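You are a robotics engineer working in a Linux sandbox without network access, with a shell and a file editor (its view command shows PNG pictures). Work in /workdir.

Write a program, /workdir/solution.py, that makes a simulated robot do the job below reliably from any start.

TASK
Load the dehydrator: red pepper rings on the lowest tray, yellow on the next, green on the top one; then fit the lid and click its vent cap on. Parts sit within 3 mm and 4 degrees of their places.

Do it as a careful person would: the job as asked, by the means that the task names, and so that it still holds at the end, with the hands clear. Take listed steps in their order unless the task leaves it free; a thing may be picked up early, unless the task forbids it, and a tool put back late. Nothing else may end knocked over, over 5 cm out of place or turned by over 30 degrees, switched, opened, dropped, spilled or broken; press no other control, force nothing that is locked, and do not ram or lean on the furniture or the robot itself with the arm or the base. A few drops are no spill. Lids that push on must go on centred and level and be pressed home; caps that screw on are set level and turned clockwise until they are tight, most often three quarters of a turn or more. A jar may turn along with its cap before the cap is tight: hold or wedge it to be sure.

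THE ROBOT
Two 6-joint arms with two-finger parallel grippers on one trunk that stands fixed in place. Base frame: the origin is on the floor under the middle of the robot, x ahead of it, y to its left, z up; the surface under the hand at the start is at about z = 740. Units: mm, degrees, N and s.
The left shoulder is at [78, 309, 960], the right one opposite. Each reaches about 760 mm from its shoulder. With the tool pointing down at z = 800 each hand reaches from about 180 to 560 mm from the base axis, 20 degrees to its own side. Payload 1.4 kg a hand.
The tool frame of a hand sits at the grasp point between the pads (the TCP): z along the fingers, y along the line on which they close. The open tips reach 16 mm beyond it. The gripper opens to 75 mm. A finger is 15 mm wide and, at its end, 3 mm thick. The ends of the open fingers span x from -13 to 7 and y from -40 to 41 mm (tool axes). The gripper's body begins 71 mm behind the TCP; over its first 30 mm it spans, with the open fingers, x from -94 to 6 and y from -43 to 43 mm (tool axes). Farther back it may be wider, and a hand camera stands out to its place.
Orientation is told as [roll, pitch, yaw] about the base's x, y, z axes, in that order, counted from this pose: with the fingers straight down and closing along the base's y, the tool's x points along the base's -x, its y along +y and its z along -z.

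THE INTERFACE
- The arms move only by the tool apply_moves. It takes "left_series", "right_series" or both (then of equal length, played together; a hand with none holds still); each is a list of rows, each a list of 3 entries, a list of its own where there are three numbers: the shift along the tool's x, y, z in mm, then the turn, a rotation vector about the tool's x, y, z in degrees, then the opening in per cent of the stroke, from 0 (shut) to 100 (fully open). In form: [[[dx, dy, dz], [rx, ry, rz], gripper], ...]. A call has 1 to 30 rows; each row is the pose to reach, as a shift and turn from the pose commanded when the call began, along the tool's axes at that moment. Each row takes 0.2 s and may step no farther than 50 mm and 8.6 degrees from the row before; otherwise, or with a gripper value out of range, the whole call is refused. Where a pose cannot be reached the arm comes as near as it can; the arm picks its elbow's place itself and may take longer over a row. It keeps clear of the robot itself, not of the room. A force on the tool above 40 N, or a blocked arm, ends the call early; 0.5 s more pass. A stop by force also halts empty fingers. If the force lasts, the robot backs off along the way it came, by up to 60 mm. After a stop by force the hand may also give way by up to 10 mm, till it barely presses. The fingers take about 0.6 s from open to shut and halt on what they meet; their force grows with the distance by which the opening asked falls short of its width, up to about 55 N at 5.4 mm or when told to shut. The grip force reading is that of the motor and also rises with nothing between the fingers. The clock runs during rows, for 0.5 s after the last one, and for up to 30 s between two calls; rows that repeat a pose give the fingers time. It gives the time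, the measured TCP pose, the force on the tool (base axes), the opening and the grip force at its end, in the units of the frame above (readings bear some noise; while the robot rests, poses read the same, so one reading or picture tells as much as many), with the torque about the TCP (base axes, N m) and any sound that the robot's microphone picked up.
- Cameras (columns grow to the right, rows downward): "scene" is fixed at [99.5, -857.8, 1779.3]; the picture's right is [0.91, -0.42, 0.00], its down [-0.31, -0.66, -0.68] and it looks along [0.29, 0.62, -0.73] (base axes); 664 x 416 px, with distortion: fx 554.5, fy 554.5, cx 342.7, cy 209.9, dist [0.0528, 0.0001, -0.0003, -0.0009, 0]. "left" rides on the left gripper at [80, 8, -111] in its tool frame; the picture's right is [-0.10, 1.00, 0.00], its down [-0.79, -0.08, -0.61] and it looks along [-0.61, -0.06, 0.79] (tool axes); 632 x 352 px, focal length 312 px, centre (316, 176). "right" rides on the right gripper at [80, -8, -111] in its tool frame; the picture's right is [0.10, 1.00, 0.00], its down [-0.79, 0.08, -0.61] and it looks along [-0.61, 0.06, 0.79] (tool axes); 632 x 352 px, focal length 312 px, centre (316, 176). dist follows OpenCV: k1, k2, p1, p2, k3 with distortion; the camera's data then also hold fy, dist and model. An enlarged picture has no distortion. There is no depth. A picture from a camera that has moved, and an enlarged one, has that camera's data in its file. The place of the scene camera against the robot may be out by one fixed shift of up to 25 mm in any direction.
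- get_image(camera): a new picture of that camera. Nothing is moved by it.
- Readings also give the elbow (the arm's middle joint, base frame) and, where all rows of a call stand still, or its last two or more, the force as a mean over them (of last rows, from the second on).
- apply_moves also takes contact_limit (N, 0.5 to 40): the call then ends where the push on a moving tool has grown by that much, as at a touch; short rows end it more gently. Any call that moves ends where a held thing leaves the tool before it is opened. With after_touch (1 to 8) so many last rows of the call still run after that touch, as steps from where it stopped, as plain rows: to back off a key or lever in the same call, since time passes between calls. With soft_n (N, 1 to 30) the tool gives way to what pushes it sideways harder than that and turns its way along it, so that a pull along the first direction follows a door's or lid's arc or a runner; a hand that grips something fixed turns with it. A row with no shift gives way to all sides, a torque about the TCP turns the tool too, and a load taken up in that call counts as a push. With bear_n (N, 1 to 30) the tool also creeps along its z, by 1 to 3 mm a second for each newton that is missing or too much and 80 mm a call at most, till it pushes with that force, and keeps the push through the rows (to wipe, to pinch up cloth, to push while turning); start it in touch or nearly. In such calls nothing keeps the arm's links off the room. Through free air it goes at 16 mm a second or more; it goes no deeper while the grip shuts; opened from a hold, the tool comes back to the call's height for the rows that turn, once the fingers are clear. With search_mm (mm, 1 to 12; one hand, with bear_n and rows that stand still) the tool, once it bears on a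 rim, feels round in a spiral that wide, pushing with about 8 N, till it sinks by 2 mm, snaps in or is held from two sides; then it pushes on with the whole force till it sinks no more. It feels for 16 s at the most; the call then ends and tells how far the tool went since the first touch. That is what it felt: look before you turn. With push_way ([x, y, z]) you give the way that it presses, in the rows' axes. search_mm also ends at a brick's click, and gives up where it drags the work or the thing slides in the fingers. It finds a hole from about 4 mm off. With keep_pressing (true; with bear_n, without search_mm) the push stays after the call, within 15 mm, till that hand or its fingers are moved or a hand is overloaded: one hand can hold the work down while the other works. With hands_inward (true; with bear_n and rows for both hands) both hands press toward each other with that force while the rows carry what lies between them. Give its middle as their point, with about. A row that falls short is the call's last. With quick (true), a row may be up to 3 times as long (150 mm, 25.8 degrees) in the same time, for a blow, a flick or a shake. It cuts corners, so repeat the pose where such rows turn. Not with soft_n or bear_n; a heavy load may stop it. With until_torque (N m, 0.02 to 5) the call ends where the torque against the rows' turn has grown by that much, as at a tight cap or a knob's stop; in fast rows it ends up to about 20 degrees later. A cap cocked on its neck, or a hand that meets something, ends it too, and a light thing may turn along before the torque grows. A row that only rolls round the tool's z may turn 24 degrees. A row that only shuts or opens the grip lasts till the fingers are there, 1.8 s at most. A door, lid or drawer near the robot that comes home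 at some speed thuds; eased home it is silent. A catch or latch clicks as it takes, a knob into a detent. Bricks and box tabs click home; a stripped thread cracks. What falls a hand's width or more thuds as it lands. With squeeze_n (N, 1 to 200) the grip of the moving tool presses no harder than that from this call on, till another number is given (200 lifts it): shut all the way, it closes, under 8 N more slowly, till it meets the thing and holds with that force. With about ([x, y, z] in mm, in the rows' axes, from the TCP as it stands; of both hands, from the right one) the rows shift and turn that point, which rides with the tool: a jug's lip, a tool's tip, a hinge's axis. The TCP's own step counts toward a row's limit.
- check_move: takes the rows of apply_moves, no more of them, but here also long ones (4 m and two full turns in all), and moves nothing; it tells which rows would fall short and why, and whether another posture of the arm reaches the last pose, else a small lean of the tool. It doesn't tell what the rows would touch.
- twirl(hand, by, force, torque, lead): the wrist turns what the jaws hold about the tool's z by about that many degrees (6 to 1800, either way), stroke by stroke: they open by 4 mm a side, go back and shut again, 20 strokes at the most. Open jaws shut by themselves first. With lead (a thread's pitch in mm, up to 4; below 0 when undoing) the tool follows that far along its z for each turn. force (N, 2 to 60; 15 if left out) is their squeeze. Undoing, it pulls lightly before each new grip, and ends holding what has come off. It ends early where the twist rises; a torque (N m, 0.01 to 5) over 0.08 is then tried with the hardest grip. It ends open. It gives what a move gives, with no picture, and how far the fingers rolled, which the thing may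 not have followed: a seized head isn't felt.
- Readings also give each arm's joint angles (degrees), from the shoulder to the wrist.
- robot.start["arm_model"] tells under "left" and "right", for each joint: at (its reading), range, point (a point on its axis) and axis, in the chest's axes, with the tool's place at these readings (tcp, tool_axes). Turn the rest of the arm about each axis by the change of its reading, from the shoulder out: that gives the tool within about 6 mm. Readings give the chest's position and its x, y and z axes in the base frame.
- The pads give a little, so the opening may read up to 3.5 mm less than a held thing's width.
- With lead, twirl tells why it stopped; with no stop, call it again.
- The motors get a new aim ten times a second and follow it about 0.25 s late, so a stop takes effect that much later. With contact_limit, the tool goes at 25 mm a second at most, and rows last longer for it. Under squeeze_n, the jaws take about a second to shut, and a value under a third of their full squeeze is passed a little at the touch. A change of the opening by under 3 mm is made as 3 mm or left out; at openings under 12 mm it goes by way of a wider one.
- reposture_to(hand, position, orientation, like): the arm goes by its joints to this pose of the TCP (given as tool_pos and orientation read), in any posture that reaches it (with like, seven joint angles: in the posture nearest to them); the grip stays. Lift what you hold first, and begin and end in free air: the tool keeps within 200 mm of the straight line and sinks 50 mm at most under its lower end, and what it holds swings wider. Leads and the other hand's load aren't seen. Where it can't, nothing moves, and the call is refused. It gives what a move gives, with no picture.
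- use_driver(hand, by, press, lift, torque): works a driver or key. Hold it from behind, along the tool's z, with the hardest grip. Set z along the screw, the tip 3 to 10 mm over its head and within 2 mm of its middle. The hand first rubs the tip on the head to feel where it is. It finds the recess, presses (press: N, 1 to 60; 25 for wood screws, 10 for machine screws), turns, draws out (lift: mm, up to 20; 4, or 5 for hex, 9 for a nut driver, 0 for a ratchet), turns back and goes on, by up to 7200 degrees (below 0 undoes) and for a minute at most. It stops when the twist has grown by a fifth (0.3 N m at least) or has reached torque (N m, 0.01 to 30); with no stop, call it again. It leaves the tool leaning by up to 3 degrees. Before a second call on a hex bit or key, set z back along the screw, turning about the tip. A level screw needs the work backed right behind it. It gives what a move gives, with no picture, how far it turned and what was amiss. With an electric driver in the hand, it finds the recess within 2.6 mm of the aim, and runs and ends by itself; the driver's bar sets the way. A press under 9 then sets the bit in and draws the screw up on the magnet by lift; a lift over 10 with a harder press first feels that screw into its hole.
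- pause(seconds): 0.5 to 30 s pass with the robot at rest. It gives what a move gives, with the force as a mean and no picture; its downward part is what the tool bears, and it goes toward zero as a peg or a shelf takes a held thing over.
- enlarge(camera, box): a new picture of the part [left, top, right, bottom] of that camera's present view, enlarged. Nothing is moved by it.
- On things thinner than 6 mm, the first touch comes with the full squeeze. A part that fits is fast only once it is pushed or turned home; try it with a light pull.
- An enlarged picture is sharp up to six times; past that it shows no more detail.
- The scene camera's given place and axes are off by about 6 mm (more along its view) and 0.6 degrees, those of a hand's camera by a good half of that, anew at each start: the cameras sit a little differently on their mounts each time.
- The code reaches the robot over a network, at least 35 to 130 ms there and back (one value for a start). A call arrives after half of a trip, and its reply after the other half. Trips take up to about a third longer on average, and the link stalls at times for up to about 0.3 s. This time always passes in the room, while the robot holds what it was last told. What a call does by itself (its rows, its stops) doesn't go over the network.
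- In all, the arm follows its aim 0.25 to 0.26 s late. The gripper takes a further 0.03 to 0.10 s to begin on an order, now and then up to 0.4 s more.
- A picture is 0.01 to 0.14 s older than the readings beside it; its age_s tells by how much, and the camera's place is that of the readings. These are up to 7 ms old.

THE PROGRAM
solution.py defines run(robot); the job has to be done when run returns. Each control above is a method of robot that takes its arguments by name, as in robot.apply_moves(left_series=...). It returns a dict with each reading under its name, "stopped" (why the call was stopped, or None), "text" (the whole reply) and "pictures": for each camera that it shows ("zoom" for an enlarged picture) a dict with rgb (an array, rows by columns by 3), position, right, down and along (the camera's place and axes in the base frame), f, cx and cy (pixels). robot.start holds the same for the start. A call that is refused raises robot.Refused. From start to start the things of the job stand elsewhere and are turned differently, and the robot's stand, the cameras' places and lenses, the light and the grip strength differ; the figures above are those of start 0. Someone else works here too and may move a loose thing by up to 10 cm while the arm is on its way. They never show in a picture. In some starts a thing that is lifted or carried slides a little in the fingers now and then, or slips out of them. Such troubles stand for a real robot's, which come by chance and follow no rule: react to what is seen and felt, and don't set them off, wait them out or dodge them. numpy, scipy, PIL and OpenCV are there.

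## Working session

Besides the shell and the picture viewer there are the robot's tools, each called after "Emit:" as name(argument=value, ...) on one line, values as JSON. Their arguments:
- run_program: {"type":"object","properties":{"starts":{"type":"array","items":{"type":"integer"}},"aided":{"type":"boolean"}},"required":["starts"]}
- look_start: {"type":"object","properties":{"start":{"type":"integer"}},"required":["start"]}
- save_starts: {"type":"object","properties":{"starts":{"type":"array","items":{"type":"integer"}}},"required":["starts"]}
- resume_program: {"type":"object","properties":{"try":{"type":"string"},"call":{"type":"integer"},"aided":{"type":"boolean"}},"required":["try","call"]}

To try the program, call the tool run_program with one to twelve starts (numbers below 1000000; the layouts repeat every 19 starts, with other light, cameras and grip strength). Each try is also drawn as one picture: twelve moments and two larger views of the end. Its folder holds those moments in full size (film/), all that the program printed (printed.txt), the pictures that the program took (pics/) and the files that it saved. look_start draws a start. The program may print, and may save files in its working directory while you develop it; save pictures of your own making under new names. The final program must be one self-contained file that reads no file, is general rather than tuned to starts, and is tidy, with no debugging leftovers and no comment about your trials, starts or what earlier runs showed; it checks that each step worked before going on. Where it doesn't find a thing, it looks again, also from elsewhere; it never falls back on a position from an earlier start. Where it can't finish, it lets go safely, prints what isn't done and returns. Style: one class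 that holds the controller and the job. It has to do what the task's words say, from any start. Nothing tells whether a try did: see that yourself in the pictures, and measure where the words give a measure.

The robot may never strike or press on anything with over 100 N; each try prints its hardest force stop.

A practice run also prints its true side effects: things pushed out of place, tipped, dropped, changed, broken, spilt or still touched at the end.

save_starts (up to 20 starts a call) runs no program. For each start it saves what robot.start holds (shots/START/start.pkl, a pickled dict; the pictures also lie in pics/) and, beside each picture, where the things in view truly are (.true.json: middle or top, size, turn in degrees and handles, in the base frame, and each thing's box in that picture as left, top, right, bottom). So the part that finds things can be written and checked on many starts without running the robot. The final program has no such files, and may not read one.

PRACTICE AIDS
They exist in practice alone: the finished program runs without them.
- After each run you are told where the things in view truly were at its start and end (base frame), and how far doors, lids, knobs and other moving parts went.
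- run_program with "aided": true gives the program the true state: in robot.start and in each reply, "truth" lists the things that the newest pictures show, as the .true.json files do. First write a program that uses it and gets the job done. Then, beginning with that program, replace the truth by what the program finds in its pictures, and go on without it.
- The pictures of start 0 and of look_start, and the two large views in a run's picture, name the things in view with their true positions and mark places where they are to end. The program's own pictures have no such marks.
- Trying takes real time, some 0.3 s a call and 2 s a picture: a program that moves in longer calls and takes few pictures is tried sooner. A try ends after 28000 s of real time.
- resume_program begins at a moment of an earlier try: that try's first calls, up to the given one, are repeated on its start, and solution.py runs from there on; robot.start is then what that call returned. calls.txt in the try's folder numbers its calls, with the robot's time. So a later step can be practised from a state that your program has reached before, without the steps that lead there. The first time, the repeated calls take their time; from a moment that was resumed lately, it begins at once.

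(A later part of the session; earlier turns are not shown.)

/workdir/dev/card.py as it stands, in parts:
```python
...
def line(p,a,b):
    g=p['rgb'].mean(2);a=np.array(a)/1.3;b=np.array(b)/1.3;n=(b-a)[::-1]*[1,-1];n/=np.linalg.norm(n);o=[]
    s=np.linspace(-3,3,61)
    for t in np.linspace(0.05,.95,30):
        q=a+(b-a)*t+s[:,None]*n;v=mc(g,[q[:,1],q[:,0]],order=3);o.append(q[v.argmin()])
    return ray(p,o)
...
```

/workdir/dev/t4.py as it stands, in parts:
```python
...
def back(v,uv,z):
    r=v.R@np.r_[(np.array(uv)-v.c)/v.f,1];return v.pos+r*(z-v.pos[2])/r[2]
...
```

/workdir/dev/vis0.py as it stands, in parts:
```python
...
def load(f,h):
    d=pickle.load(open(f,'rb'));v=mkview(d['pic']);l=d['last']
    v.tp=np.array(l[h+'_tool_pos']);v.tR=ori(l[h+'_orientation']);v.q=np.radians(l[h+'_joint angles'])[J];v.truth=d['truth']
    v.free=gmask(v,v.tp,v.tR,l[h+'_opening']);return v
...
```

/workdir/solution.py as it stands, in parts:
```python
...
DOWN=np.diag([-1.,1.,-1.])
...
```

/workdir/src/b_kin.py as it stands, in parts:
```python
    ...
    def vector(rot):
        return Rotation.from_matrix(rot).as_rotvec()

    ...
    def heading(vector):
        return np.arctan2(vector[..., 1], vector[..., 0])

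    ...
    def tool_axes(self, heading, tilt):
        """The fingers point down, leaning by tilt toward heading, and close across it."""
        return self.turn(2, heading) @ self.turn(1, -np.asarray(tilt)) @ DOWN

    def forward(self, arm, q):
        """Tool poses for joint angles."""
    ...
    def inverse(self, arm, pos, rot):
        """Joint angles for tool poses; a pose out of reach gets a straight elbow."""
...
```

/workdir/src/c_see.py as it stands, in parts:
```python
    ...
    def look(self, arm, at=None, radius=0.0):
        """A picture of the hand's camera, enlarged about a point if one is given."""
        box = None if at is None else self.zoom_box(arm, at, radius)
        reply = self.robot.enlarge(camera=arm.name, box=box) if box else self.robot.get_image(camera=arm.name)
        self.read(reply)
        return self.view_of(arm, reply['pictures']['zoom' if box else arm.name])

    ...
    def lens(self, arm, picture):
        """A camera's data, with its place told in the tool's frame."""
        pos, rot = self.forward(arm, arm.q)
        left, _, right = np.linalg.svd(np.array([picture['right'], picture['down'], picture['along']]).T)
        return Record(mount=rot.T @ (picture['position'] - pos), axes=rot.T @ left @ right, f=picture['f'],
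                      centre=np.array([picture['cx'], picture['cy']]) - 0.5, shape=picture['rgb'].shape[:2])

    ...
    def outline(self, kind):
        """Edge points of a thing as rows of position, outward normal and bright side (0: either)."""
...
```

```bash
cd /workdir/src; cat > b_init.py <<'E'
    def __init__(self, robot):
        self.robot = robot
        self.left, self.right = self.arms = [
            Record(name=name, axis=np.array([60.0, y, 0.0]), q=None, command=None, grip=STROKE, held=None, sights=[],
                   slack=np.zeros(6), band=FRICTION_BAND.copy(), errors=np.zeros(12), white=np.ones(3, 'f4'))
            for name, y in (('left', 300.0), ('right', -300.0))]
        self.read(robot.start)
        for arm in self.arms:
            arm.camera = self.lens(arm, robot.start['pictures'][arm.name])
        self.outlines = {kind: self.outline(kind) for kind in CIRCLES}
        self.things = []

E
cat > d_move.py <<'E'
    # ---------------------------------------------------------------- moving the soft arms

    def read(self, reply):
        for arm in self.arms:
            if arm.name + '_tool_pos' in reply:
                rot = Rotation.from_euler('xyz', reply[arm.name + '_orientation'], degrees=True).as_matrix() @ DOWN
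                arm.q = self.inverse(arm, np.array(reply[arm.name + '_tool_pos']), rot)
                arm.opening = reply[arm.name + '_opening']

    @staticmethod
    def angles(arm):
        return arm.q + arm.errors[:6] - BACKLASH * arm.slack

    def pose(self, arm):
        return self.forward(arm, self.angles(arm))

    @staticmethod
    def reachable(arm, q):
        """Whether true joint angles leave the commands room to lead them."""
        reading, room = q - arm.errors[:6], np.array([2, 3, 7, 3, 2, 3]) * DEG
        return ((reading > JOINT_LOW + room) & (reading < JOINT_HIGH - room)).all(-1)

    def relax(self, arm):
        """Makes the present place the commanded one, which is unknown after a call that ended early."""
        pos, rot = self.forward(arm, arm.q)
        arm.command = arm.q
        orientation = Rotation.from_matrix(rot @ DOWN).as_euler('xyz', degrees=True)
        self.read(self.robot.reposture_to(hand=arm.name, position=pos.tolist(), orientation=orientation.tolist()))

    def send(self, arm, commands, **options):
        """Plays commanded joint angles as rows; tells whether all of them ran."""
        for first in range(0, len(commands), 30):
            batch = np.clip(commands[first:first + 30], JOINT_LOW, JOINT_HIGH)
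            (pos, rot), (to_pos, to_rot) = self.forward(arm, arm.command), self.forward(arm, batch)
            rows = [[shift.tolist(), (turn / DEG).tolist(), 100 * arm.grip / STROKE]
                    for shift, turn in zip((to_pos - pos) @ rot, self.vector(rot.T @ to_rot))]
            self.reply = self.robot.apply_moves(**{arm.name + '_series': rows}, **options)
            self.read(self.reply)
            arm.command = batch[-1]
            if self.reply['stopped'] or 'as far as the arm can' in self.reply['text']:
                self.relax(arm)
                return False
        return True

    def rows_between(self, arm, start, end, pace):
        pos, rot = self.forward(arm, np.linspace(start, end, 9))
        longest = np.linalg.norm(np.diff(pos, axis=0), axis=1).max()
        widest = np.linalg.norm(self.vector(np.swapaxes(rot[:-1], 1, 2) @ rot[1:]), axis=1).max()
        count = int(np.ceil(8 * max(longest / 45, widest / (6.5 * DEG), 1e-3) / pace))
        return list(np.linspace(start, end, count + 1)[1:])

    def follow(self, arm, path, pace=1.0, rest=3):
        """Moves through true joint angles; each command leads its joint by what friction holds it back."""
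        reading, command, slack, commands = arm.q, arm.command, arm.slack, []
        for goal in path:
            change = goal - (reading + arm.errors[:6] - BACKLASH * slack)
            way = np.sign(change) * (abs(change) > 0.04 * DEG)
            lead = -np.where(way > 0, *arm.band)
            taut = np.where(way * (reading + 0.8 * lead - command) > 0, reading + 0.8 * lead, command)
            start, start_slack, slack = reading, slack, np.where(way != 0, way, slack)
            reading = np.where(way != 0, goal - arm.errors[:6] + BACKLASH * way, reading)
            end = np.where(way != 0, reading + lead, command)
            commands += self.rows_between(arm, command, taut, 1.0) + self.rows_between(arm, taut, end, pace)
            command = end
        done = self.send(arm, commands + [command] * rest)
        arm.slack = np.clip(start_slack + (arm.q - start) / BACKLASH, -1, 1)
        if done:
            trail = arm.q - arm.command
            slid = way * (arm.q - start) > 0.1 * DEG
            for edge, sense in enumerate((1, -1)):
                learn = (way == sense) & (slid | (sense * (trail - arm.band[edge]) < 0))
                arm.band[edge, learn] += 0.7 * (trail - arm.band[edge])[learn]
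            arm.band[:] = np.clip(arm.band, FRICTION_BAND - 0.9 * DEG, FRICTION_BAND + 0.9 * DEG)
        return done

    def settle(self, arm, pos, rot, within=1.0, lever=60.0, tries=4):
        """Corrects the tool's pose with those joints that promise the smallest miss; returns the miss.

        A turn counts as the shift that it makes at the end of the lever."""
        for attempt in range(tries + 1):
            q = self.angles(arm)
            at, axes = self.forward(arm, q + np.vstack([np.zeros(6), 1e-4 * np.eye(6)]))
            misses = np.c_[pos - at, lever * self.vector(rot @ np.swapaxes(axes, 1, 2))]
            miss, moves = misses[0], (misses[0] - misses[1:]).T / 1e-4
            if np.linalg.norm(miss) < within or attempt == tries:
                break
            least, best = miss @ miss, None
            for chosen in itertools.product((0, 1), repeat=6):
                part = moves * chosen
                step = np.linalg.solve(part.T @ part + 100 * np.eye(6), part.T @ miss)
                jerk = np.where(step * arm.slack > 0, 0.07, 0.14) * DEG
                expected = ((miss - part @ step) ** 2).sum() + ((part * jerk) ** 2).sum()
                if expected < least and abs(step).max() > 0.04 * DEG:
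                    least, best = expected, step
            if best is None or not self.follow(arm, [q + best], pace=0.3, rest=1):
                break
        return np.linalg.norm(miss)

    def set_grip(self, arm, opening, **options):
        arm.grip = float(np.clip(opening, 0, STROKE))
        self.send(arm, [arm.command] * 3, **options)

E
cat > /workdir/dev/dbg.py <<'E'


# ======== development only
import pickle, time
from PIL import Image
np.set_printoptions(precision=2, suppress=True, linewidth=200)
LOG = open('log.txt', 'w')
def say(*a): print(*a, file=LOG, flush=True)
class Spy:
    def __init__(s, r): s.r = r; s.start = r.start; s.Refused = r.Refused; s.n = 0; s.pics = 0; s.last = r.start; s.truth = r.start.get('truth')
    def __getattr__(s, k):
        f = getattr(s.r, k)
        def call(**kw):
            s.n += 1; out = f(**kw); s.last = out
            if out.get('truth'): s.truth = out['truth']
            if out.get('stopped'): say('  !! STOPPED', s.n, k, out['stopped'])
            if 'as far as' in out.get('text', '') or 'sound' in out.get('text', '') or 'heard' in out.get('text', ''):
                say('  !! TEXT', s.n, k, [l for l in out['text'].split('\n') if not l.startswith(('left', 'right', 'chest', 'time'))])
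            return out
        return call
class Dbg(DehydratorJob):
    tag = ''
    def __init__(self, robot): super().__init__(Spy(robot))
    def view_of(self, arm, picture):
        v = super().view_of(arm, picture); r = self.robot; r.pics += 1; v.id = r.pics
        pickle.dump(dict(pic={k: x for k, x in picture.items() if k != 'rgb'}, png=cv2.imencode('.png', picture['rgb'])[1],
                         arm=Record(**{k: x for k, x in vars(arm).items() if k not in ('sights', 'held')}), nsights=len(arm.sights),
                         truth=r.last.get('truth'), tag=self.tag, call=r.n), open('v%03d.pkl' % r.pics, 'wb'))
        return v
    def follow(self, arm, path, **kw):
        q0 = self.angles(arm); ok = super().follow(arm, path, **kw)
        prev = path[-2] if len(path) > 1 else q0
        if VERBOSE: say('    mv', self.robot.n, arm.name[0], 'dq', (path[-1] - prev) / DEG, 'err', (self.angles(arm) - path[-1]) / DEG, 'xyz', self.pose(arm)[0] - self.forward(arm, path[-1])[0], '' if ok else 'FAIL')
        return ok
VERBOSE = True
E
cat > /workdir/dev/x1.py <<'E'
class X(Dbg):
    def aim(s,arm,target,dh,tilt,dist,side=0):
        for t in np.arange(tilt,56,3):
            R=s.tool_axes(s.heading(target-arm.axis)+dh*DEG,t*DEG)@s.turn(0,side*DEG)
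            u=arm.camera.axes@np.array([0,-.24,1]);u/=np.linalg.norm(u)
            p=target-R@(arm.camera.mount+u*dist);q=s.inverse(arm,p,R)
            if s.reachable(arm,q) and p[2]>870 and p[0]>230: return q
    def main(s):
        T=s.robot.start['truth'];B=np.array([t for t in T if 'base' in t['name']][0]['centre'])+22*UP
        for a in s.arms: s.relax(a)
        say('relax',(s.left.q-s.left.command)/DEG,(s.right.q-s.right.command)/DEG)
        park=lambda a:s.follow(a,[s.inverse(a,a.axis+[260,150*np.sign(a.axis[1]),980],s.tool_axes(.5*np.sign(a.axis[1]),0))])
        park(s.right)
        for a in s.arms:
            for k,v in enumerate([(0,0,350,0),(50,10,330,0),(25,25,340,0),(0,-10,260,0),(-25,25,340,0),(-50,10,330,0),(0,5,260,20),(0,5,260,-20),(0,30,300,0)] if a is s.left else
                    [(0,10,400,0),(25,15,420,0),(0,30,480,0),(-25,15,420,0),(0,20,350,0),(0,20,450,15),(0,20,450,-15),(0,40,400,0)]):
                q=s.aim(a,B,*v)
                if q is None: say('no',a.name,v);continue
                s.follow(a,[q]);s.tag='cal';s.look(a);s.tag='calz';s.look(a,B,135)
            for t in T:
                c=np.array(t['centre'])
                if 'base' in t['name'] or (s.gap(c,s.left.axis)<s.gap(c,s.right.axis))!=(a is s.left): continue
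                for tilt in range(10,46,5):
                    R=s.tool_axes(s.heading(c-a.axis),tilt*DEG);p=c+(60 if 'tray' in t['name'] else 50)*UP;q=s.inverse(a,p,R)
                    if s.reachable(a,s.inverse(a,p-50*UP,R)): break
                else: continue
                if s.gap(c,B)<200 and c[0]>B[0] or c[0]<250: continue
                here=s.angles(a);hp,hR=s.pose(a)
                s.follow(a,[s.inverse(a,np.r_[hp[:2],max(hp[2],880)],hR),s.inverse(a,np.r_[p[:2],880],R),q]);s.tag='hover '+t['name'];s.look(a)
                if 'red' in t['name'] or 'tray' in t['name']:
                    p=p-12*UP;s.follow(a,[s.inverse(a,p,R)],pace=.4,rest=2);say('settle',s.settle(a,p,R,.7),s.pose(a)[0]-p)
                else: s.tag='zoom '+t['name'];s.look(a,c+8*UP,50)
            hp,hR=s.pose(a);s.follow(a,[s.inverse(a,np.r_[hp[:2],max(hp[2],900)],hR)]);park(a);say('band',a.band/DEG)
def run(robot): X(robot).main()
E
cat > /workdir/mk.sh <<'E'
#!/bin/bash
# usage: mk.sh [experiment]
cd /workdir; cat src/[a-y]_*.py > solution.py
if [ -n "$1" ]; then cat dev/dbg.py dev/$1.py >> solution.py; else cat src/z_*.py >> solution.py; fi
python3 -m py_compile solution.py
E
chmod +x /workdir/mk.sh; mv b_init.py b_0init.py; /workdir/mk.sh x1
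```

```text
(no output)
```

Emit:
run_program(starts=[2,5,13], aided=true)

```text
start 2: the program ran to its end; ended at 149 s after 116 calls; force stops 0; side effects: none; picture: runs/010_start2/film.png
truly, at the start (base frame, mm): dehydrator base middle [440.0, 220.0, 771.0], turned -87.0 degrees; drying tray middle [277.0, 454.0, 757.0], turned 3.0 degrees; red pepper ring middle [325.0, -150.0, 758.0], turned 10.0 degrees; red pepper ring middle [239.0, -64.0, 758.0], turned 23.0 degrees; red pepper ring middle [411.0, -149.0, 758.0], turned 73.0 degrees; red pepper ring middle [252.0, 51.0, 758.0], turned -102.0 degrees; drying tray middle [308.0, 696.0, 757.0], turned 7.0 degrees; yellow pepper ring middle [326.0, 21.0, 758.0], turned 82.0 degrees; yellow pepper ring middle [336.0, -332.0, 748.0], turned 41.0 degrees; yellow pepper ring middle [238.0, -148.0, 758.0], turned 36.0 degrees; yellow pepper ring middle [438.0, -276.0, 758.0], turned 114.0 degrees; drying tray middle [528.0, 509.0, 757.0], turned -11.0 degrees; green pepper ring middle [437.0, -49.0, 758.0], turned 106.0 degrees; green pepper ring middle [304.0, -233.0, 758.0], turned 151.0 degrees; green pepper ring middle [471.0, 48.0, 755.0], turned -178.0 degrees; green pepper ring middle [328.0, -62.0, 758.0], turned 65.0 degrees
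truly, at the end (base frame, mm): dehydrator base middle [440.0, 220.0, 771.0], turned -87.0 degrees; drying tray middle [277.0, 454.0, 757.0], turned 3.0 degrees; red pepper ring middle [325.0, -150.0, 758.0], turned 10.0 degrees; red pepper ring middle [239.0, -64.0, 758.0], turned 23.0 degrees; red pepper ring middle [411.0, -149.0, 758.0], turned 73.0 degrees; red pepper ring middle [252.0, 51.0, 758.0], turned -102.0 degrees; drying tray middle [308.0, 696.0, 757.0], turned 7.0 degrees; yellow pepper ring middle [326.0, 21.0, 758.0], turned 82.0 degrees; yellow pepper ring middle [336.0, -332.0, 748.0], turned 41.0 degrees; yellow pepper ring middle [238.0, -148.0, 758.0], turned 36.0 degrees; yellow pepper ring middle [438.0, -276.0, 758.0], turned 114.0 degrees; drying tray middle [528.0, 509.0, 757.0], turned -11.0 degrees; green pepper ring middle [437.0, -49.0, 758.0], turned 106.0 degrees; green pepper ring middle [304.0, -233.0, 758.0], turned 151.0 degrees; green pepper ring middle [471.0, 48.0, 755.0], turned -178.0 degrees; green pepper ring middle [328.0, -62.0, 758.0], turned 65.0 degrees

start 5: the program crashed; ended at 135 s after 107 calls; force stops 0; side effects: none; picture: runs/010_start5/film.png
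truly, at the start (base frame, mm): dehydrator base middle [467.0, 219.0, 771.0], turned -93.0 degrees; drying tray middle [334.0, 455.0, 757.0], turned 5.0 degrees; red pepper ring middle [279.0, -282.0, 755.0], turned -66.0 degrees; red pepper ring middle [272.0, -52.0, 758.0], turned 20.0 degrees; red pepper ring middle [470.0, -156.0, 758.0], turned -73.0 degrees; red pepper ring middle [284.0, 46.0, 758.0], turned -119.0 degrees; drying tray middle [358.0, 696.0, 757.0], turned 7.0 degrees; yellow pepper ring middle [408.0, 65.0, 758.0], turned 174.0 degrees; yellow pepper ring middle [575.0, -262.0, 748.0], turned -175.0 degrees; yellow pepper ring middle [267.0, -136.0, 758.0], turned 33.0 degrees; yellow pepper ring middle [360.0, -247.0, 758.0], turned -104.0 degrees; drying tray middle [580.0, 519.0, 757.0], turned 4.0 degrees; green pepper ring middle [638.0, 124.0, 748.0], turned -126.0 degrees; green pepper ring middle [398.0, -340.0, 748.0], turned -98.0 degrees; green pepper ring middle [491.0, 61.0, 756.0], turned 110.0 degrees; green pepper ring middle [462.0, -30.0, 758.0], turned -166.0 degrees
truly, at the end (base frame, mm): dehydrator base middle [467.0, 219.0, 771.0], turned -93.0 degrees; drying tray middle [334.0, 455.0, 757.0], turned 5.0 degrees; red pepper ring middle [279.0, -282.0, 755.0], turned -66.0 degrees; red pepper ring middle [272.0, -52.0, 758.0], turned 20.0 degrees; red pepper ring middle [470.0, -156.0, 758.0], turned -73.0 degrees; red pepper ring middle [284.0, 46.0, 758.0], turned -119.0 degrees; drying tray middle [358.0, 696.0, 757.0], turned 7.0 degrees; yellow pepper ring middle [408.0, 65.0, 758.0], turned 174.0 degrees; yellow pepper ring middle [575.0, -262.0, 748.0], turned -175.0 degrees; yellow pepper ring middle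 [267.0, -136.0, 758.0], turned 33.0 degrees; yellow pepper ring middle [360.0, -247.0, 758.0], turned -104.0 degrees; drying tray middle [580.0, 519.0, 757.0], turned 4.0 degrees; green pepper ring middle [638.0, 124.0, 748.0], turned -126.0 degrees; green pepper ring middle [398.0, -340.0, 748.0], turned -98.0 degrees; green pepper ring middle [491.0, 61.0, 756.0], turned 110.0 degrees; green pepper ring middle [462.0, -30.0, 758.0], turned -166.0 degrees
Traceback (most recent call last):
  File "solution.py", line 531, in run
    def run(robot): X(robot).main()
                    ~~~~~~~~~~~~~^^
  File "solution.py", line 526, in main
    s.follow(a,[s.inverse(a,np.r_[hp[:2],max(hp[2],880)],hR),s.inverse(a,np.r_[p[:2],880],R),q]);s.tag='hover '+t['name'];s.look(a)
    ~~~~~~~~^^^^^^^^^^^^^^^^^^^^^^^^^^^^^^^^^^^^^^^^^^^^^^^^^^^^^^^^^^^^^^^^^^^^^^^^^^^^^^^^^^^^
  File "solution.py", line 493, in follow
    q0 = self.angles(arm); ok = super().follow(arm, path, **kw)
                                ~~~~~~~~~~~~~~^^^^^^^^^^^^^^^^^
  File "solution.py", line 425, in follow
    done = self.send(arm, commands + [command] * rest)
  File "solution.py", line 397, in send
    self.reply = self.robot.apply_moves(**{arm.name + '_series': rows}, **options)
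                 ~~~~~~~~~~~~~~~~~~~~~~^^^^^^^^^^^^^^^^^^^^^^^^^^^^^^^^^^^^^^^^^^^
  File "solution.py", line 476, in call
    s.n += 1; out = f(**kw); s.last = out
                    ~^^^^^^
Refused: row 8 steps farther than a row can; nothing moved

start 13: the program crashed; ended at 67 s after 52 calls; force stops 0; side effects: none; picture: runs/010_start13/film.png
truly, at the start (base frame, mm): dehydrator base middle [413.0, 268.0, 771.0], turned -90.0 degrees; drying tray middle [303.0, 510.0, 757.0], turned 4.0 degrees; red pepper ring middle [322.0, -78.0, 758.0], turned 8.0 degrees; red pepper ring middle [435.0, 17.0, 758.0], turned -87.0 degrees; red pepper ring middle [466.0, -81.0, 755.0], turned -165.0 degrees; red pepper ring middle [444.0, 98.0, 758.0], turned -110.0 degrees; drying tray middle [308.0, 746.0, 757.0], turned 7.0 degrees; yellow pepper ring middle [586.0, 228.0, 748.0], turned 22.0 degrees; yellow pepper ring middle [374.0, -284.0, 748.0], turned -155.0 degrees; yellow pepper ring middle [255.0, -148.0, 758.0], turned 83.0 degrees; yellow pepper ring middle [498.0, -238.0, 748.0], turned 113.0 degrees; drying tray middle [623.0, 638.0, 757.0], turned -179.0 degrees; green pepper ring middle [540.0, 69.0, 748.0], turned 162.0 degrees; green pepper ring middle [246.0, -265.0, 748.0], turned -133.0 degrees; green pepper ring middle [329.0, 93.0, 758.0], turned -175.0 degrees; green pepper ring middle [307.0, 15.0, 758.0], turned -20.0 degrees
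truly, at the end (base frame, mm): dehydrator base middle [413.0, 268.0, 771.0], turned -90.0 degrees; drying tray middle [303.0, 510.0, 757.0], turned 4.0 degrees; red pepper ring middle [322.0, -78.0, 758.0], turned 8.0 degrees; red pepper ring middle [435.0, 17.0, 758.0], turned -87.0 degrees; red pepper ring middle [466.0, -81.0, 755.0], turned -165.0 degrees; red pepper ring middle [444.0, 98.0, 758.0], turned -110.0 degrees; drying tray middle [308.0, 746.0, 757.0], turned 7.0 degrees; yellow pepper ring middle [586.0, 228.0, 748.0], turned 22.0 degrees; yellow pepper ring middle [374.0, -284.0, 748.0], turned -155.0 degrees; yellow pepper ring middle [255.0, -148.0, 758.0], turned 83.0 degrees; yellow pepper ring middle [498.0, -238.0, 748.0], turned 113.0 degrees; drying tray middle [623.0, 638.0, 757.0], turned -179.0 degrees; green pepper ring middle [540.0, 69.0, 748.0], turned 162.0 degrees; green pepper ring middle [246.0, -265.0, 748.0], turned -133.0 degrees; green pepper ring middle [329.0, 93.0, 758.0], turned -175.0 degrees; green pepper ring middle [307.0, 15.0, 758.0], turned -20.0 degrees
Traceback (most recent call last):
  File "solution.py", line 531, in run
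    def run(robot): X(robot).main()
                    ~~~~~~~~~~~~~^^
  File "solution.py", line 526, in main
    s.follow(a,[s.inverse(a,np.r_[hp[:2],max(hp[2],880)],hR),s.inverse(a,np.r_[p[:2],880],R),q]);s.tag='hover '+t['name'];s.look(a)
    ~~~~~~~~^^^^^^^^^^^^^^^^^^^^^^^^^^^^^^^^^^^^^^^^^^^^^^^^^^^^^^^^^^^^^^^^^^^^^^^^^^^^^^^^^^^^
  File "solution.py", line 493, in follow
    q0 = self.angles(arm); ok = super().follow(arm, path, **kw)
                                ~~~~~~~~~~~~~~^^^^^^^^^^^^^^^^^
  File "solution.py", line 425, in follow
    done = self.send(arm, commands + [command] * rest)
  File "solution.py", line 397, in send
    self.reply = self.robot.apply_moves(**{arm.name + '_series': rows}, **options)
                 ~~~~~~~~~~~~~~~~~~~~~~^^^^^^^^^^^^^^^^^^^^^^^^^^^^^^^^^^^^^^^^^^^
  File "solution.py", line 476, in call
    s.n += 1; out = f(**kw); s.last = out
                    ~^^^^^^
Refused: row 3 steps farther than a row can; nothing moved
```

```bash
cd /workdir/runs; ls -d 01*; cut -c1-190 010_start5/log.txt | head -90
```

```text
010_start13
010_start2
010_start5
relax [0. 0. 0. 0. 0. 0.] [0. 0. 0. 0. 0. 0.]
    mv 3 r dq [-60.07   1.91  -3.04   1.43  -0.75  30.53] err [-0.39  0.45 -0.64  0.39 -0.31  0.15] xyz [-0.55 -3.21  0.44] 
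    mv 4 l dq [ 17.67  12.85 -22.35   6.37   0.36 -28.12] err [ 0.37  0.03  0.16  0.22 -0.   -0.12] xyz [-1.05  2.51 -0.64] 
    mv 7 l dq [-9.27 -3.23  9.78 -9.29  8.53 58.63] err [ 0.   -0.16  0.07 -0.02 -0.45  0.13] xyz [-0.63 -1.24  0.72] 
    mv 10 l dq [ -6.16 -25.37  35.19 -24.25   7.5  -21.31] err [ 0.19 -0.49 -0.32  0.32 -0.35 -0.09] xyz [ 0.16 -0.1   3.61] 
    mv 13 l dq [ 14.3   51.21 -60.93  34.06 -15.16 -36.67] err [-0.12  0.11  0.21 -0.01  0.61  0.07] xyz [-0.66  0.99 -1.45] 
    mv 16 l dq [ 15.72 -49.4   59.7  -34.05 -16.65 -37.9 ] err [-0.26 -0.36  0.2  -0.12  0.07  0.03] xyz [-0.39 -1.2   0.8 ] 
    mv 19 l dq [ -6.71  26.22 -36.54  24.83   7.41 -20.44] err [-0.12  0.14 -0.17  0.08  0.17  0.24] xyz [ 0.21 -0.38 -0.06] 
    mv 22 l dq [  5.24  13.33  -3.19  -4.8  -12.21  43.33] err [-0.1  -0.08 -0.21  0.02  0.03 -0.24] xyz [ 0.94 -0.37  1.18] 
    mv 25 l dq [-27.41  -0.2    0.41  -0.09  41.15  29.55] err [-0.42 -0.5   0.58 -0.81 -0.27  0.28] xyz [-0.27 -4.    0.14] 
    mv 28 l dq [ 14.69 -44.3   54.39 -39.38 -20.68 -15.34] err [-0.08 -0.04 -0.3   0.53  0.2  -0.22] xyz [-0.44  0.39  1.14] 
    mv 31 l dq [  0.     6.66   7.35 -14.02   0.     0.  ] err [0.57 0.26 0.23 0.17 1.03 0.04] xyz [-5.57  3.81 -2.07] 
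    mv 33 l dq [-0.57  1.37  0.8  -2.82 -1.03 -0.04] err [ 0.36 -0.17 -0.13  0.15 -0.14 -0.06] xyz [-0.16  1.75  1.33] 
    mv 34 l dq [-0.29  0.26  0.    0.    0.    0.  ] err [ 0.2  -0.26  0.15 -0.35 -0.   -0.01] xyz [0.4  1.52 0.79] 
    mv 35 l dq [-0.2   0.    0.18  0.    0.    0.  ] err [-0.15  0.03  0.17 -0.09 -0.11 -0.05] xyz [-0.25 -1.4  -0.75] 
    mv 36 l dq [ 0.    0.    0.   -0.22  0.36  0.  ] err [ 0.    0.15  0.   -0.24  0.01 -0.16] xyz [ 0.44  0.42 -0.8 ] 
    mv 37 l dq [ 0.   -0.26  0.    0.31  0.    0.28] err [-0.05  0.24  0.1   0.18  0.21  0.04] xyz [-1.99 -0.76 -1.57] 
settle 2.742766077042487 [-2.01 -0.89 -1.59]
    mv 38 l dq [  0.     7.29   7.99 -15.28   0.     0.  ] err [-0.49  0.5   0.   -0.03 -1.13 -0.62] xyz [-5.09 -2.83 -2.74] 
    mv 40 l dq [ 0.49  1.08  0.9  -2.44  1.13  0.62] err [-0.01 -0.12 -0.23 -0.    0.13  0.01] xyz [ 1.51 -1.24  1.46] 
    mv 41 l dq [ 0.    0.    0.41 -0.2   0.    0.14] err [ 0.02  0.    0.08 -0.17  0.   -0.14] xyz [ 0.25  0.04 -0.29] 
settle 0.5648337838747038 [ 0.37  0.2  -0.25]
    mv 43 l dq [  0.     0.23  13.91 -14.14   0.     0.  ] err [ 0.88 -0.16 -0.03  0.23 -0.17  1.18] xyz [-5.22  3.35  1.46] 
    mv 45 l dq [-0.88  0.78  1.6  -2.42  0.17 -1.18] err [ 0.07 -0.63  0.37 -0.38 -0.03 -0.02] xyz [0.45 1.53 3.67] 
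    mv 46 l dq [ 0.    0.    0.84 -0.6  -0.17  0.  ] err [-0.04  0.    0.11 -0.05  0.04 -0.16] xyz [-0.13 -0.36 -0.47] 
    mv 47 l dq [ 0.    0.    0.   -0.09  0.    0.  ] err [ 0.    0.   -0.06  0.09 -0.12 -0.12] xyz [ 0.18 -0.2   0.28] 
    mv 48 l dq [0.   0.   0.   0.   0.19 0.27] err [ 0.    0.    0.07 -0.04 -0.1  -0.07] xyz [ 0.08 -0.28 -0.29] 
    mv 49 l dq [0.   0.   0.   0.   0.08 0.  ] err [ 0.    0.04 -0.1   0.06 -0.06  0.11] xyz [ 0.3  -0.04  0.14] 
settle 0.6205094222974364 [ 0.06 -0.3  -0.31]
    mv 50 l dq [  0.     5.22   8.47 -13.69   0.     0.  ] err [-0.73  0.9  -0.58  0.64  0.26  0.26] xyz [-3.96 -3.03 -3.93] 
    mv 53 l dq [  0.     0.27  13.21 -13.47   0.     0.  ] err [ 0.76 -0.27  0.82 -0.18 -0.22 -0.19] xyz [-4.39  5.73 -1.52] 
    mv 55 l dq [-0.76 -0.2   2.83 -3.01  0.22  0.19] err [-0.08 -0.65  0.15 -0.41  0.    0.13] xyz [2.95 0.3  5.7 ] 
    mv 56 l dq [ 0.    0.    1.17 -0.44  0.27  0.  ] err [-0.03  0.08 -0.84  0.1   0.32  0.22] xyz [2.45 1.47 3.51] 
    mv 57 l dq [ 0.    0.    0.68  0.   -0.23 -0.32] err [-0.02 -0.28  0.38 -0.34 -0.01 -0.04] xyz [0.64 0.07 0.97] 
    mv 58 l dq [0.   0.   0.17 0.   0.   0.  ] err [ 0.    0.    0.36 -0.19 -0.21 -0.04] xyz [-0.45 -0.83 -1.72] 
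    mv 59 l dq [ 0.   -0.16  0.   -0.1   0.26  0.  ] err [ 0.    0.47 -0.84  0.5  -0.19 -0.07] xyz [ 0.32 -0.39 -0.5 ] 
settle 0.883808484874505 [ 0.3  -0.55 -0.51]
    mv 60 l dq [  0.    -1.32 -18.09  19.41  -0.     0.  ] err [-0.    1.04  5.58  0.71  0.14 -0.  ] xyz [-19.75  -7.85 -35.84] 
    mv 61 l dq [  7.11 -55.44  67.16   1.14  -0.34  -1.05] err [ 0.1  -0.69  0.87  0.24 -0.19 -0.06] xyz [-4.17 -2.37  0.4 ] 
band [[-0.37 -1.02 -0.1   0.2  -0.98 -0.72]
 [ 0.34  1.47  0.1   1.01  0.83  0.62]]
    mv 62 r dq [ 81.09  26.55 -44.31  -4.24   0.68  -0.67] err [ 0.49 -0.28  0.09 -0.02  0.47 -0.18] xyz [-4.69  3.29  1.83] 
    mv 65 r dq [-13.38  -3.4    7.58  -3.62  15.71  34.95] err [ 0.01  0.31  0.33  0.11 -0.93 -0.37] xyz [ 0.43 -2.67 -4.69] 
    mv 68 r dq [ 12.01 -30.4   38.93 -17.63 -14.7  -33.72] err [-0.54 -0.9   0.13 -0.12  0.73  0.29] xyz [ 0.83 -1.91  5.36] 
    mv 71 r dq [ 13.04  35.72 -50.72  25.98 -15.37 -35.12] err [ 0.12  0.52 -0.68  0.01  0.19  0.18] xyz [-0.38  2.48 -0.91] 
    mv 74 r dq [-11.46   6.58  -1.36  -8.17  13.79  33.69] err [-0.03 -0.44  0.3   0.03  0.03  0.4 ] xyz [-0.23 -1.09  2.26] 
    mv 77 r dq [ 15.26 -13.01   9.72   7.72 -20.5  -15.28] err [ 0.41 -0.37  0.19 -0.36  0.2  -0.23] xyz [-3.2   2.52  1.88] 
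    mv 80 r dq [-31.8    3.09  -3.74   2.04  40.93  31.09] err [-0.08 -1.01  1.4  -0.64 -0.38 -0.44] xyz [-0.78 -2.19  1.34] 
    mv 83 r dq [ 15.65 -28.66  66.31 -59.57 -19.72 -15.19] err [-0.24  0.67 -0.61  0.63 -0.3  -0.09] xyz [ 2.31 -1.35 -2.28] 
    mv 86 r dq [  0.    10.85   9.95 -20.8    0.     0.  ] err [ 0.35  1.13  0.55 -0.43 -0.28 -0.35] xyz [-5.4   0.34 -5.6 ] 
    mv 88 r dq [-0.35  1.3   0.57 -3.12  0.28  0.35] err [ 0.35  0.12  0.09 -0.26  0.07 -0.33] xyz [-0.05  1.79 -0.7 ] 
    mv 89 r dq [-0.39  0.    0.    0.    0.    0.36] err [ 0.13  0.   -0.03  0.02  0.15  0.48] xyz [0.12 0.59 0.1 ] 
    mv 90 r dq [-0.23  0.    0.    0.    0.   -0.37] err [-0.03  0.    0.03 -0.09  0.17 -0.08] xyz [ 0.12  0.47 -0.09] 
    mv 91 r dq [-0.09  0.    0.    0.    0.    0.17] err [-0.    0.03  0.    0.    0.    0.13] xyz [-0.09 -0.11 -0.11] 
    mv 92 r dq [ 0.    0.   -0.25  0.5   0.    0.  ] err [-0.08  0.19 -0.4   0.26  0.03  0.18] xyz [ 1.34 -0.28  0.54] 
settle 1.5990729200731324 [ 1.39 -0.39  0.48]
    mv 93 r dq [  0.     7.59   8.05 -15.64   0.     0.  ] err [ 0.3   0.08  0.18 -0.11 -0.27 -0.28] xyz [-1.49 -0.01 -1.06] 
    mv 95 r dq [-0.3   1.56  0.74 -2.45  0.27  0.28] err [ 0.14 -0.45 -0.05 -0.06  0.11 -0.1 ] xyz [0.29 2.17 2.54] 
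    mv 96 r dq [-0.19  0.51  0.    0.    0.    0.15] err [-0.13 -0.22  0.    0.    0.26  0.16] xyz [0.46 0.38 1.15] 
    mv 97 r dq [0.   0.21 0.   0.   0.   0.  ] err [-0.02 -0.13  0.02 -0.2   0.    0.02] xyz [0.79 0.76 0.64] 
    mv 98 r dq [0.   0.   0.19 0.   0.   0.  ] err [ 0.    0.33 -0.16 -0.07  0.    0.  ] xyz [ 0.29  0.34 -1.24] 
    mv 99 r dq [ 0.   -0.42  0.25  0.    0.    0.  ] err [-0.08  0.21 -0.25  0.08  0.01  0.08] xyz [ 0.88  0.32 -0.29] 
settle 1.160051821326751 [ 1.02  0.18 -0.34]
    mv 100 r dq [  0.     4.76   8.83 -13.59   0.     0.  ] err [-0.65  0.52  0.32  0.4  -0.31 -0.  ] xyz [-2.9  -7.15 -5.02] 
    mv 102 r dq [ 0.65  0.6   0.63 -2.48  0.31  0.  ] err [-0.32 -0.53 -0.13 -0.09  0.17 -0.04] xyz [ 3.14 -0.91  4.39] 
    mv 103 r dq [0.25 0.48 0.22 0.   0.   0.  ] err [-0.15 -0.25  0.16 -0.41  0.18 -0.1 ] xyz [1.58 0.01 1.17] 
    mv 104 r dq [0.   0.   0.26 0.   0.17 0.22] err [ 0.07  0.19  0.07 -0.02 -0.03 -0.22] xyz [-1.03  0.29 -1.65] 
    mv 105 r dq [ 0.   -0.21  0.   -0.08  0.    0.37] err [ 0.    0.17  0.02 -0.26  0.17 -0.02] xyz [ 0.3   0.66 -1.32] 
    mv 106 r dq [ 0.   -0.18  0.    0.24 -0.28  0.  ] err [ 0.    0.18 -0.16  0.25  0.11  0.2 ] xyz [-0.63 -0.05 -0.67] 
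settle 1.1382312006724946 [-0.67 -0.2  -0.69]
```

```bash
cd /workdir; cat > dev/x2.py <<'E'
class X(Dbg):
    def main(s):
        a=s.left;rng=np.random.default_rng(0);D=[]
        for b in s.arms: s.relax(b)
        for pi,(p,t) in enumerate((([470,330,900],15),([330,420,860],10),([620,420,880],35))):
            p=np.array(p,float);q0=s.inverse(a,p,s.tool_axes(s.heading(p-a.axis)+.2,t*DEG));s.follow(a,[q0])
            mid=FRICTION_BAND.mean(0);s.send(a,[a.q-mid]*2)
            for k in range(75):
                dwell=(1,2,4)[k%3];way=rng.choice([-1,0,0,1],6);way=np.where(abs(a.q-q0)>1.5*DEG,np.sign(q0-a.q),way)
                step=way*rng.choice([.1,.2,.4,.8],6)*DEG;r0=a.q;goal=r0+step;lead=-np.where(way>0,*FRICTION_BAND)
                c=np.where(way!=0,goal+lead,goal-mid);s.send(a,s.rows_between(a,a.command,c,1)+[c]*dwell+s.rows_between(a,c,goal-mid,1))
                D.append(dict(pose=pi,dwell=dwell,way=way,step=step,r0=r0,c=c,r1=a.q))
        pickle.dump(D,open('d.pkl','wb'))
def run(robot): X(robot).main()
E
./mk.sh x2
```

```text
(no output)
```

Emit:
run_program(starts=[5,13])

```text
start 5: the program ran to its end; ended at 334 s after 233 calls; force stops 0; side effects: none; picture: runs/011_start5/film.png
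truly, at the start (base frame, mm): dehydrator base middle [467.0, 219.0, 771.0], turned -93.0 degrees; drying tray middle [334.0, 455.0, 757.0], turned 5.0 degrees; red pepper ring middle [279.0, -282.0, 755.0], turned -66.0 degrees; red pepper ring middle [272.0, -52.0, 758.0], turned 20.0 degrees; red pepper ring middle [470.0, -156.0, 758.0], turned -73.0 degrees; red pepper ring middle [284.0, 46.0, 758.0], turned -119.0 degrees; drying tray middle [358.0, 696.0, 757.0], turned 7.0 degrees; yellow pepper ring middle [408.0, 65.0, 758.0], turned 174.0 degrees; yellow pepper ring middle [575.0, -262.0, 748.0], turned -175.0 degrees; yellow pepper ring middle [267.0, -136.0, 758.0], turned 33.0 degrees; yellow pepper ring middle [360.0, -247.0, 758.0], turned -104.0 degrees; drying tray middle [580.0, 519.0, 757.0], turned 4.0 degrees; green pepper ring middle [638.0, 124.0, 748.0], turned -126.0 degrees; green pepper ring middle [398.0, -340.0, 748.0], turned -98.0 degrees; green pepper ring middle [491.0, 61.0, 756.0], turned 110.0 degrees; green pepper ring middle [462.0, -30.0, 758.0], turned -166.0 degrees
truly, at the end (base frame, mm): dehydrator base middle [467.0, 219.0, 771.0], turned -93.0 degrees; drying tray middle [334.0, 455.0, 757.0], turned 5.0 degrees; red pepper ring middle [279.0, -282.0, 755.0], turned -66.0 degrees; red pepper ring middle [272.0, -52.0, 758.0], turned 20.0 degrees; red pepper ring middle [470.0, -156.0, 758.0], turned -73.0 degrees; red pepper ring middle [284.0, 46.0, 758.0], turned -119.0 degrees; drying tray middle [358.0, 696.0, 757.0], turned 7.0 degrees; yellow pepper ring middle [408.0, 65.0, 758.0], turned 174.0 degrees; yellow pepper ring middle [575.0, -262.0, 748.0], turned -175.0 degrees; yellow pepper ring middle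 [267.0, -136.0, 758.0], turned 33.0 degrees; yellow pepper ring middle [360.0, -247.0, 758.0], turned -104.0 degrees; drying tray middle [580.0, 519.0, 757.0], turned 4.0 degrees; green pepper ring middle [638.0, 124.0, 748.0], turned -126.0 degrees; green pepper ring middle [398.0, -340.0, 748.0], turned -98.0 degrees; green pepper ring middle [491.0, 61.0, 756.0], turned 110.0 degrees; green pepper ring middle [462.0, -30.0, 758.0], turned -166.0 degrees

start 13: the program ran to its end; ended at 340 s after 233 calls; force stops 0; side effects: none; picture: runs/011_start13/film.png
truly, at the start (base frame, mm): dehydrator base middle [413.0, 268.0, 771.0], turned -90.0 degrees; drying tray middle [303.0, 510.0, 757.0], turned 4.0 degrees; red pepper ring middle [322.0, -78.0, 758.0], turned 8.0 degrees; red pepper ring middle [435.0, 17.0, 758.0], turned -87.0 degrees; red pepper ring middle [466.0, -81.0, 755.0], turned -165.0 degrees; red pepper ring middle [444.0, 98.0, 758.0], turned -110.0 degrees; drying tray middle [308.0, 746.0, 757.0], turned 7.0 degrees; yellow pepper ring middle [586.0, 228.0, 748.0], turned 22.0 degrees; yellow pepper ring middle [374.0, -284.0, 748.0], turned -155.0 degrees; yellow pepper ring middle [255.0, -148.0, 758.0], turned 83.0 degrees; yellow pepper ring middle [498.0, -238.0, 748.0], turned 113.0 degrees; drying tray middle [623.0, 638.0, 757.0], turned -179.0 degrees; green pepper ring middle [540.0, 69.0, 748.0], turned 162.0 degrees; green pepper ring middle [246.0, -265.0, 748.0], turned -133.0 degrees; green pepper ring middle [329.0, 93.0, 758.0], turned -175.0 degrees; green pepper ring middle [307.0, 15.0, 758.0], turned -20.0 degrees
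truly, at the end (base frame, mm): dehydrator base middle [413.0, 268.0, 771.0], turned -90.0 degrees; drying tray middle [303.0, 510.0, 757.0], turned 4.0 degrees; red pepper ring middle [322.0, -78.0, 758.0], turned 8.0 degrees; red pepper ring middle [435.0, 17.0, 758.0], turned -87.0 degrees; red pepper ring middle [466.0, -81.0, 755.0], turned -165.0 degrees; red pepper ring middle [444.0, 98.0, 758.0], turned -110.0 degrees; drying tray middle [308.0, 746.0, 757.0], turned 7.0 degrees; yellow pepper ring middle [586.0, 228.0, 748.0], turned 22.0 degrees; yellow pepper ring middle [374.0, -284.0, 748.0], turned -155.0 degrees; yellow pepper ring middle [255.0, -148.0, 758.0], turned 83.0 degrees; yellow pepper ring middle [498.0, -238.0, 748.0], turned 113.0 degrees; drying tray middle [623.0, 638.0, 757.0], turned -179.0 degrees; green pepper ring middle [540.0, 69.0, 748.0], turned 162.0 degrees; green pepper ring middle [246.0, -265.0, 748.0], turned -133.0 degrees; green pepper ring middle [329.0, 93.0, 758.0], turned -175.0 degrees; green pepper ring middle [307.0, 15.0, 758.0], turned -20.0 degrees
```

```bash
cd /workdir/runs; cat > ../dev/k5.py <<'E'
import pickle,numpy as np,glob,sys
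np.set_printoptions(precision=2,suppress=True,linewidth=200)
for f in glob.glob(sys.argv[1]+'*/d.pkl'):
    D=pickle.load(open(f,'rb'));A={k:np.array([d[k] for d in D]) for k in D[0]};mv=np.degrees(A['r1']-A['r0']);tr=np.degrees(A['r1']-A['c']);w=A['way'];st=np.degrees(A['step'])
    print(f,'idle drift',[round(mv[w[:,j]==0,j].std(),2) for j in range(6)])
    last=np.zeros_like(w)
    for k in range(1,len(w)): last[k]=np.where(abs(mv[k-1])>.1,np.sign(mv[k-1]),last[k-1])
    for j in range(6):
        o='j%d '%(j+1)
        for p in range(3):
            for sg in(1,-1):
                m=(w[:,j]==sg)&(A['pose']==p)&(abs(st[:,j])>.3);o+=' %5.2f±%.2f'%(tr[m,j].mean(),tr[m,j].std())
            o+=' |'
        for d in(1,2,4): m=(w[:,j]!=0)&(A['dwell']==d);o+=' %5.2f'%((mv-st)*w)[m,j].mean()
        o+=' |'
        for z in(.1,.2,.4,.8): m=np.isclose(abs(st[:,j]),z);o+=' %5.2f±%.2f'%((mv*w)[m,j].mean(),(mv*w)[m,j].std())
        o+=' | cont/rev'
        for z in(1,-1): m=w[:,j]*last[:,j]==z;o+=' %5.2f'%((mv-st)*w)[m,j].mean()
        print(o)
E
python3 ../dev/k5.py 011
```

```text
011_start13/d.pkl idle drift [np.float64(0.06), np.float64(0.06), np.float64(0.1), np.float64(0.09), np.float64(0.06), np.float64(0.05)]
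j1  -0.50±0.08  0.34±0.05 | -0.49±0.09  0.50±0.11 | -0.41±0.07  0.50±0.10 | -0.11 -0.12 -0.11 |  0.05±0.06  0.11±0.07  0.23±0.08  0.64±0.12 | cont/rev -0.12 -0.10
j2  -1.35±0.11  1.86±0.21 | -1.10±0.19  1.16±0.25 | -1.53±0.13  2.07±0.21 | -0.07 -0.03 -0.15 |  0.11±0.19  0.16±0.15  0.25±0.32  0.66±0.36 | cont/rev -0.06 -0.10
j3  -0.99±0.32  1.07±0.40 | -0.76±0.17  1.11±0.22 | -0.94±0.32  1.21±0.47 | -0.07 -0.01  0.01 |  0.14±0.13  0.19±0.21  0.38±0.33  0.73±0.40 | cont/rev  0.02 -0.07
j4  -0.90±0.17  0.93±0.17 | -0.72±0.16  0.94±0.22 | -0.88±0.27  0.90±0.20 | -0.13 -0.14 -0.06 |  0.14±0.16  0.14±0.15  0.27±0.21  0.57±0.20 | cont/rev -0.11 -0.11
j5  -0.74±0.13  0.85±0.12 | -0.84±0.14  0.77±0.09 | -0.84±0.16  0.67±0.05 | -0.30 -0.20 -0.23 |  0.02±0.05  0.04±0.05  0.11±0.06  0.30±0.12 | cont/rev -0.25 -0.25
j6  -0.82±0.17  0.95±0.12 | -0.78±0.04  1.01±0.08 | -0.87±0.13  0.88±0.11 | -0.12 -0.04  0.01 |  0.10±0.12  0.17±0.10  0.32±0.13  0.70±0.15 | cont/rev -0.03 -0.06
011_start5/d.pkl idle drift [np.float64(0.06), np.float64(0.06), np.float64(0.1), np.float64(0.09), np.float64(0.06), np.float64(0.05)]
j1  -0.40±0.05  0.48±0.09 | -0.43±0.07  0.47±0.07 | -0.34±0.06  0.43±0.04 | -0.09 -0.10 -0.07 |  0.07±0.06  0.13±0.07  0.27±0.07  0.68±0.09 | cont/rev -0.11 -0.07
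j2  -1.25±0.19  1.76±0.13 | -0.98±0.17  1.41±0.15 | -1.57±0.17  2.16±0.17 | -0.03 -0.01 -0.07 |  0.12±0.18  0.25±0.20  0.32±0.25  0.67±0.37 | cont/rev -0.04 -0.03
j3  -1.12±0.29  1.25±0.20 | -1.01±0.22  1.21±0.24 | -0.97±0.31  1.18±0.35 | -0.18 -0.01 -0.07 |  0.09±0.16  0.18±0.20  0.30±0.25  0.63±0.31 | cont/rev -0.09 -0.09
j4  -0.73±0.13  0.88±0.20 | -0.59±0.12  0.86±0.19 | -0.78±0.24  0.94±0.21 | -0.11 -0.05 -0.05 |  0.14±0.19  0.13±0.15  0.34±0.19  0.63±0.23 | cont/rev -0.08 -0.06
j5  -0.80±0.15  0.87±0.10 | -0.88±0.16  0.72±0.10 | -0.93±0.15  0.79±0.12 | -0.32 -0.26 -0.24 |  0.02±0.06  0.03±0.06  0.06±0.09  0.23±0.12 | cont/rev -0.28 -0.27
j6  -0.84±0.14  0.83±0.11 | -0.85±0.12  0.94±0.16 | -0.83±0.11  0.87±0.09 | -0.06 -0.02  0.06 |  0.14±0.08  0.22±0.11  0.35±0.11  0.75±0.14 | cont/rev -0.01  0.01
```

```bash
cd /workdir/runs; cat > ../dev/k6.py <<'E'
import pickle,numpy as np,glob,sys,cv2
from PIL import Image
np.set_printoptions(precision=2,suppress=True,linewidth=200)
im=np.full((2*300,6*320,3),255,'u1')
for fi,f in enumerate(sorted(glob.glob('011*/d.pkl'))):
    D=pickle.load(open(f,'rb'));A={k:np.array([d[k] for d in D]) for k in D[0]};mv=np.degrees(A['r1']-A['r0']);tr=np.degrees(A['r1']-A['c']);w=A['way'];st=np.degrees(A['step'])
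    pw=np.vstack([np.zeros(6),w[:-1]])
    for j in range(6):
        m=(w[:,j]!=0)&(abs(mv[:,j])>.1)
        X=np.c_[[(A['pose']==p)*(w[:,j]==s) for p in range(3) for s in(1,-1)]].T.astype(float)
        F=np.c_[w[:,[k for k in range(6) if k!=j]],st[:,j],pw[:,j],w[:,j]*(A['dwell']==1),w[:,j]*(A['dwell']==4)]
        b0=np.linalg.lstsq(X[m],tr[m,j],rcond=None)[0];b=np.linalg.lstsq(np.c_[X,F][m],tr[m,j],rcond=None)[0]
        r0=tr[:,j]-X@b0;print(j+1,'%.2f %.2f'%(r0[m].std(),(tr[:,j]-np.c_[X,F]@b)[m].std()),b[6:])
        for k in np.flatnonzero(m):
            x=np.degrees(A['r1'][k,j]-A['r1'][A['pose']==A['pose'][k],j].mean())
            cv2.circle(im,(int(j*320+160+x*65),int(fi*300+50+100*A['pose'][k]-r0[k]*60)),2,(255,0,0) if w[k,j]>0 else (0,0,255),-1)
        cv2.line(im,(j*320,0),(j*320,600),(0,0,0))
Image.fromarray(im).save('../dev/m1.png')
E
python3 ../dev/k6.py
```

```text
1 0.11 0.08 [ 0.   -0.03 -0.    0.01 -0.01 -0.24 -0.03  0.    0.02]
2 0.20 0.18 [ 0.   -0.02 -0.    0.02  0.04 -0.24  0.01 -0.15 -0.11]
3 0.30 0.27 [ 0.07  0.13 -0.01  0.    0.08 -0.17  0.03 -0.08 -0.01]
4 0.21 0.16 [ 0.   -0.03  0.01  0.01 -0.02 -0.47  0.    0.03  0.07]
5 0.18 0.07 [ 0.02 -0.02  0.01 -0.    0.01 -0.6  -0.02 -0.08 -0.01]
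6 0.13 0.10 [-0.    0.01 -0.05 -0.02 -0.02 -0.23  0.02 -0.06  0.06]
1 0.08 0.06 [-0.01  0.01  0.02 -0.01  0.01 -0.17 -0.02  0.01  0.01]
2 0.15 0.13 [-0.02  0.06 -0.06 -0.02  0.01 -0.13  0.   -0.05 -0.05]
3 0.25 0.21 [-0.02  0.05  0.01 -0.01  0.07 -0.21  0.01 -0.21 -0.08]
4 0.19 0.16 [-0.02 -0.03  0.    0.04 -0.01 -0.34  0.01 -0.07  0.05]
5 0.19 0.07 [-0.03  0.03  0.01 -0.    0.04 -0.67 -0.01  0.01  0.04]
6 0.12 0.09 [ 0.02 -0.02 -0.03 -0.01 -0.03 -0.17 -0.   -0.03  0.09]
```

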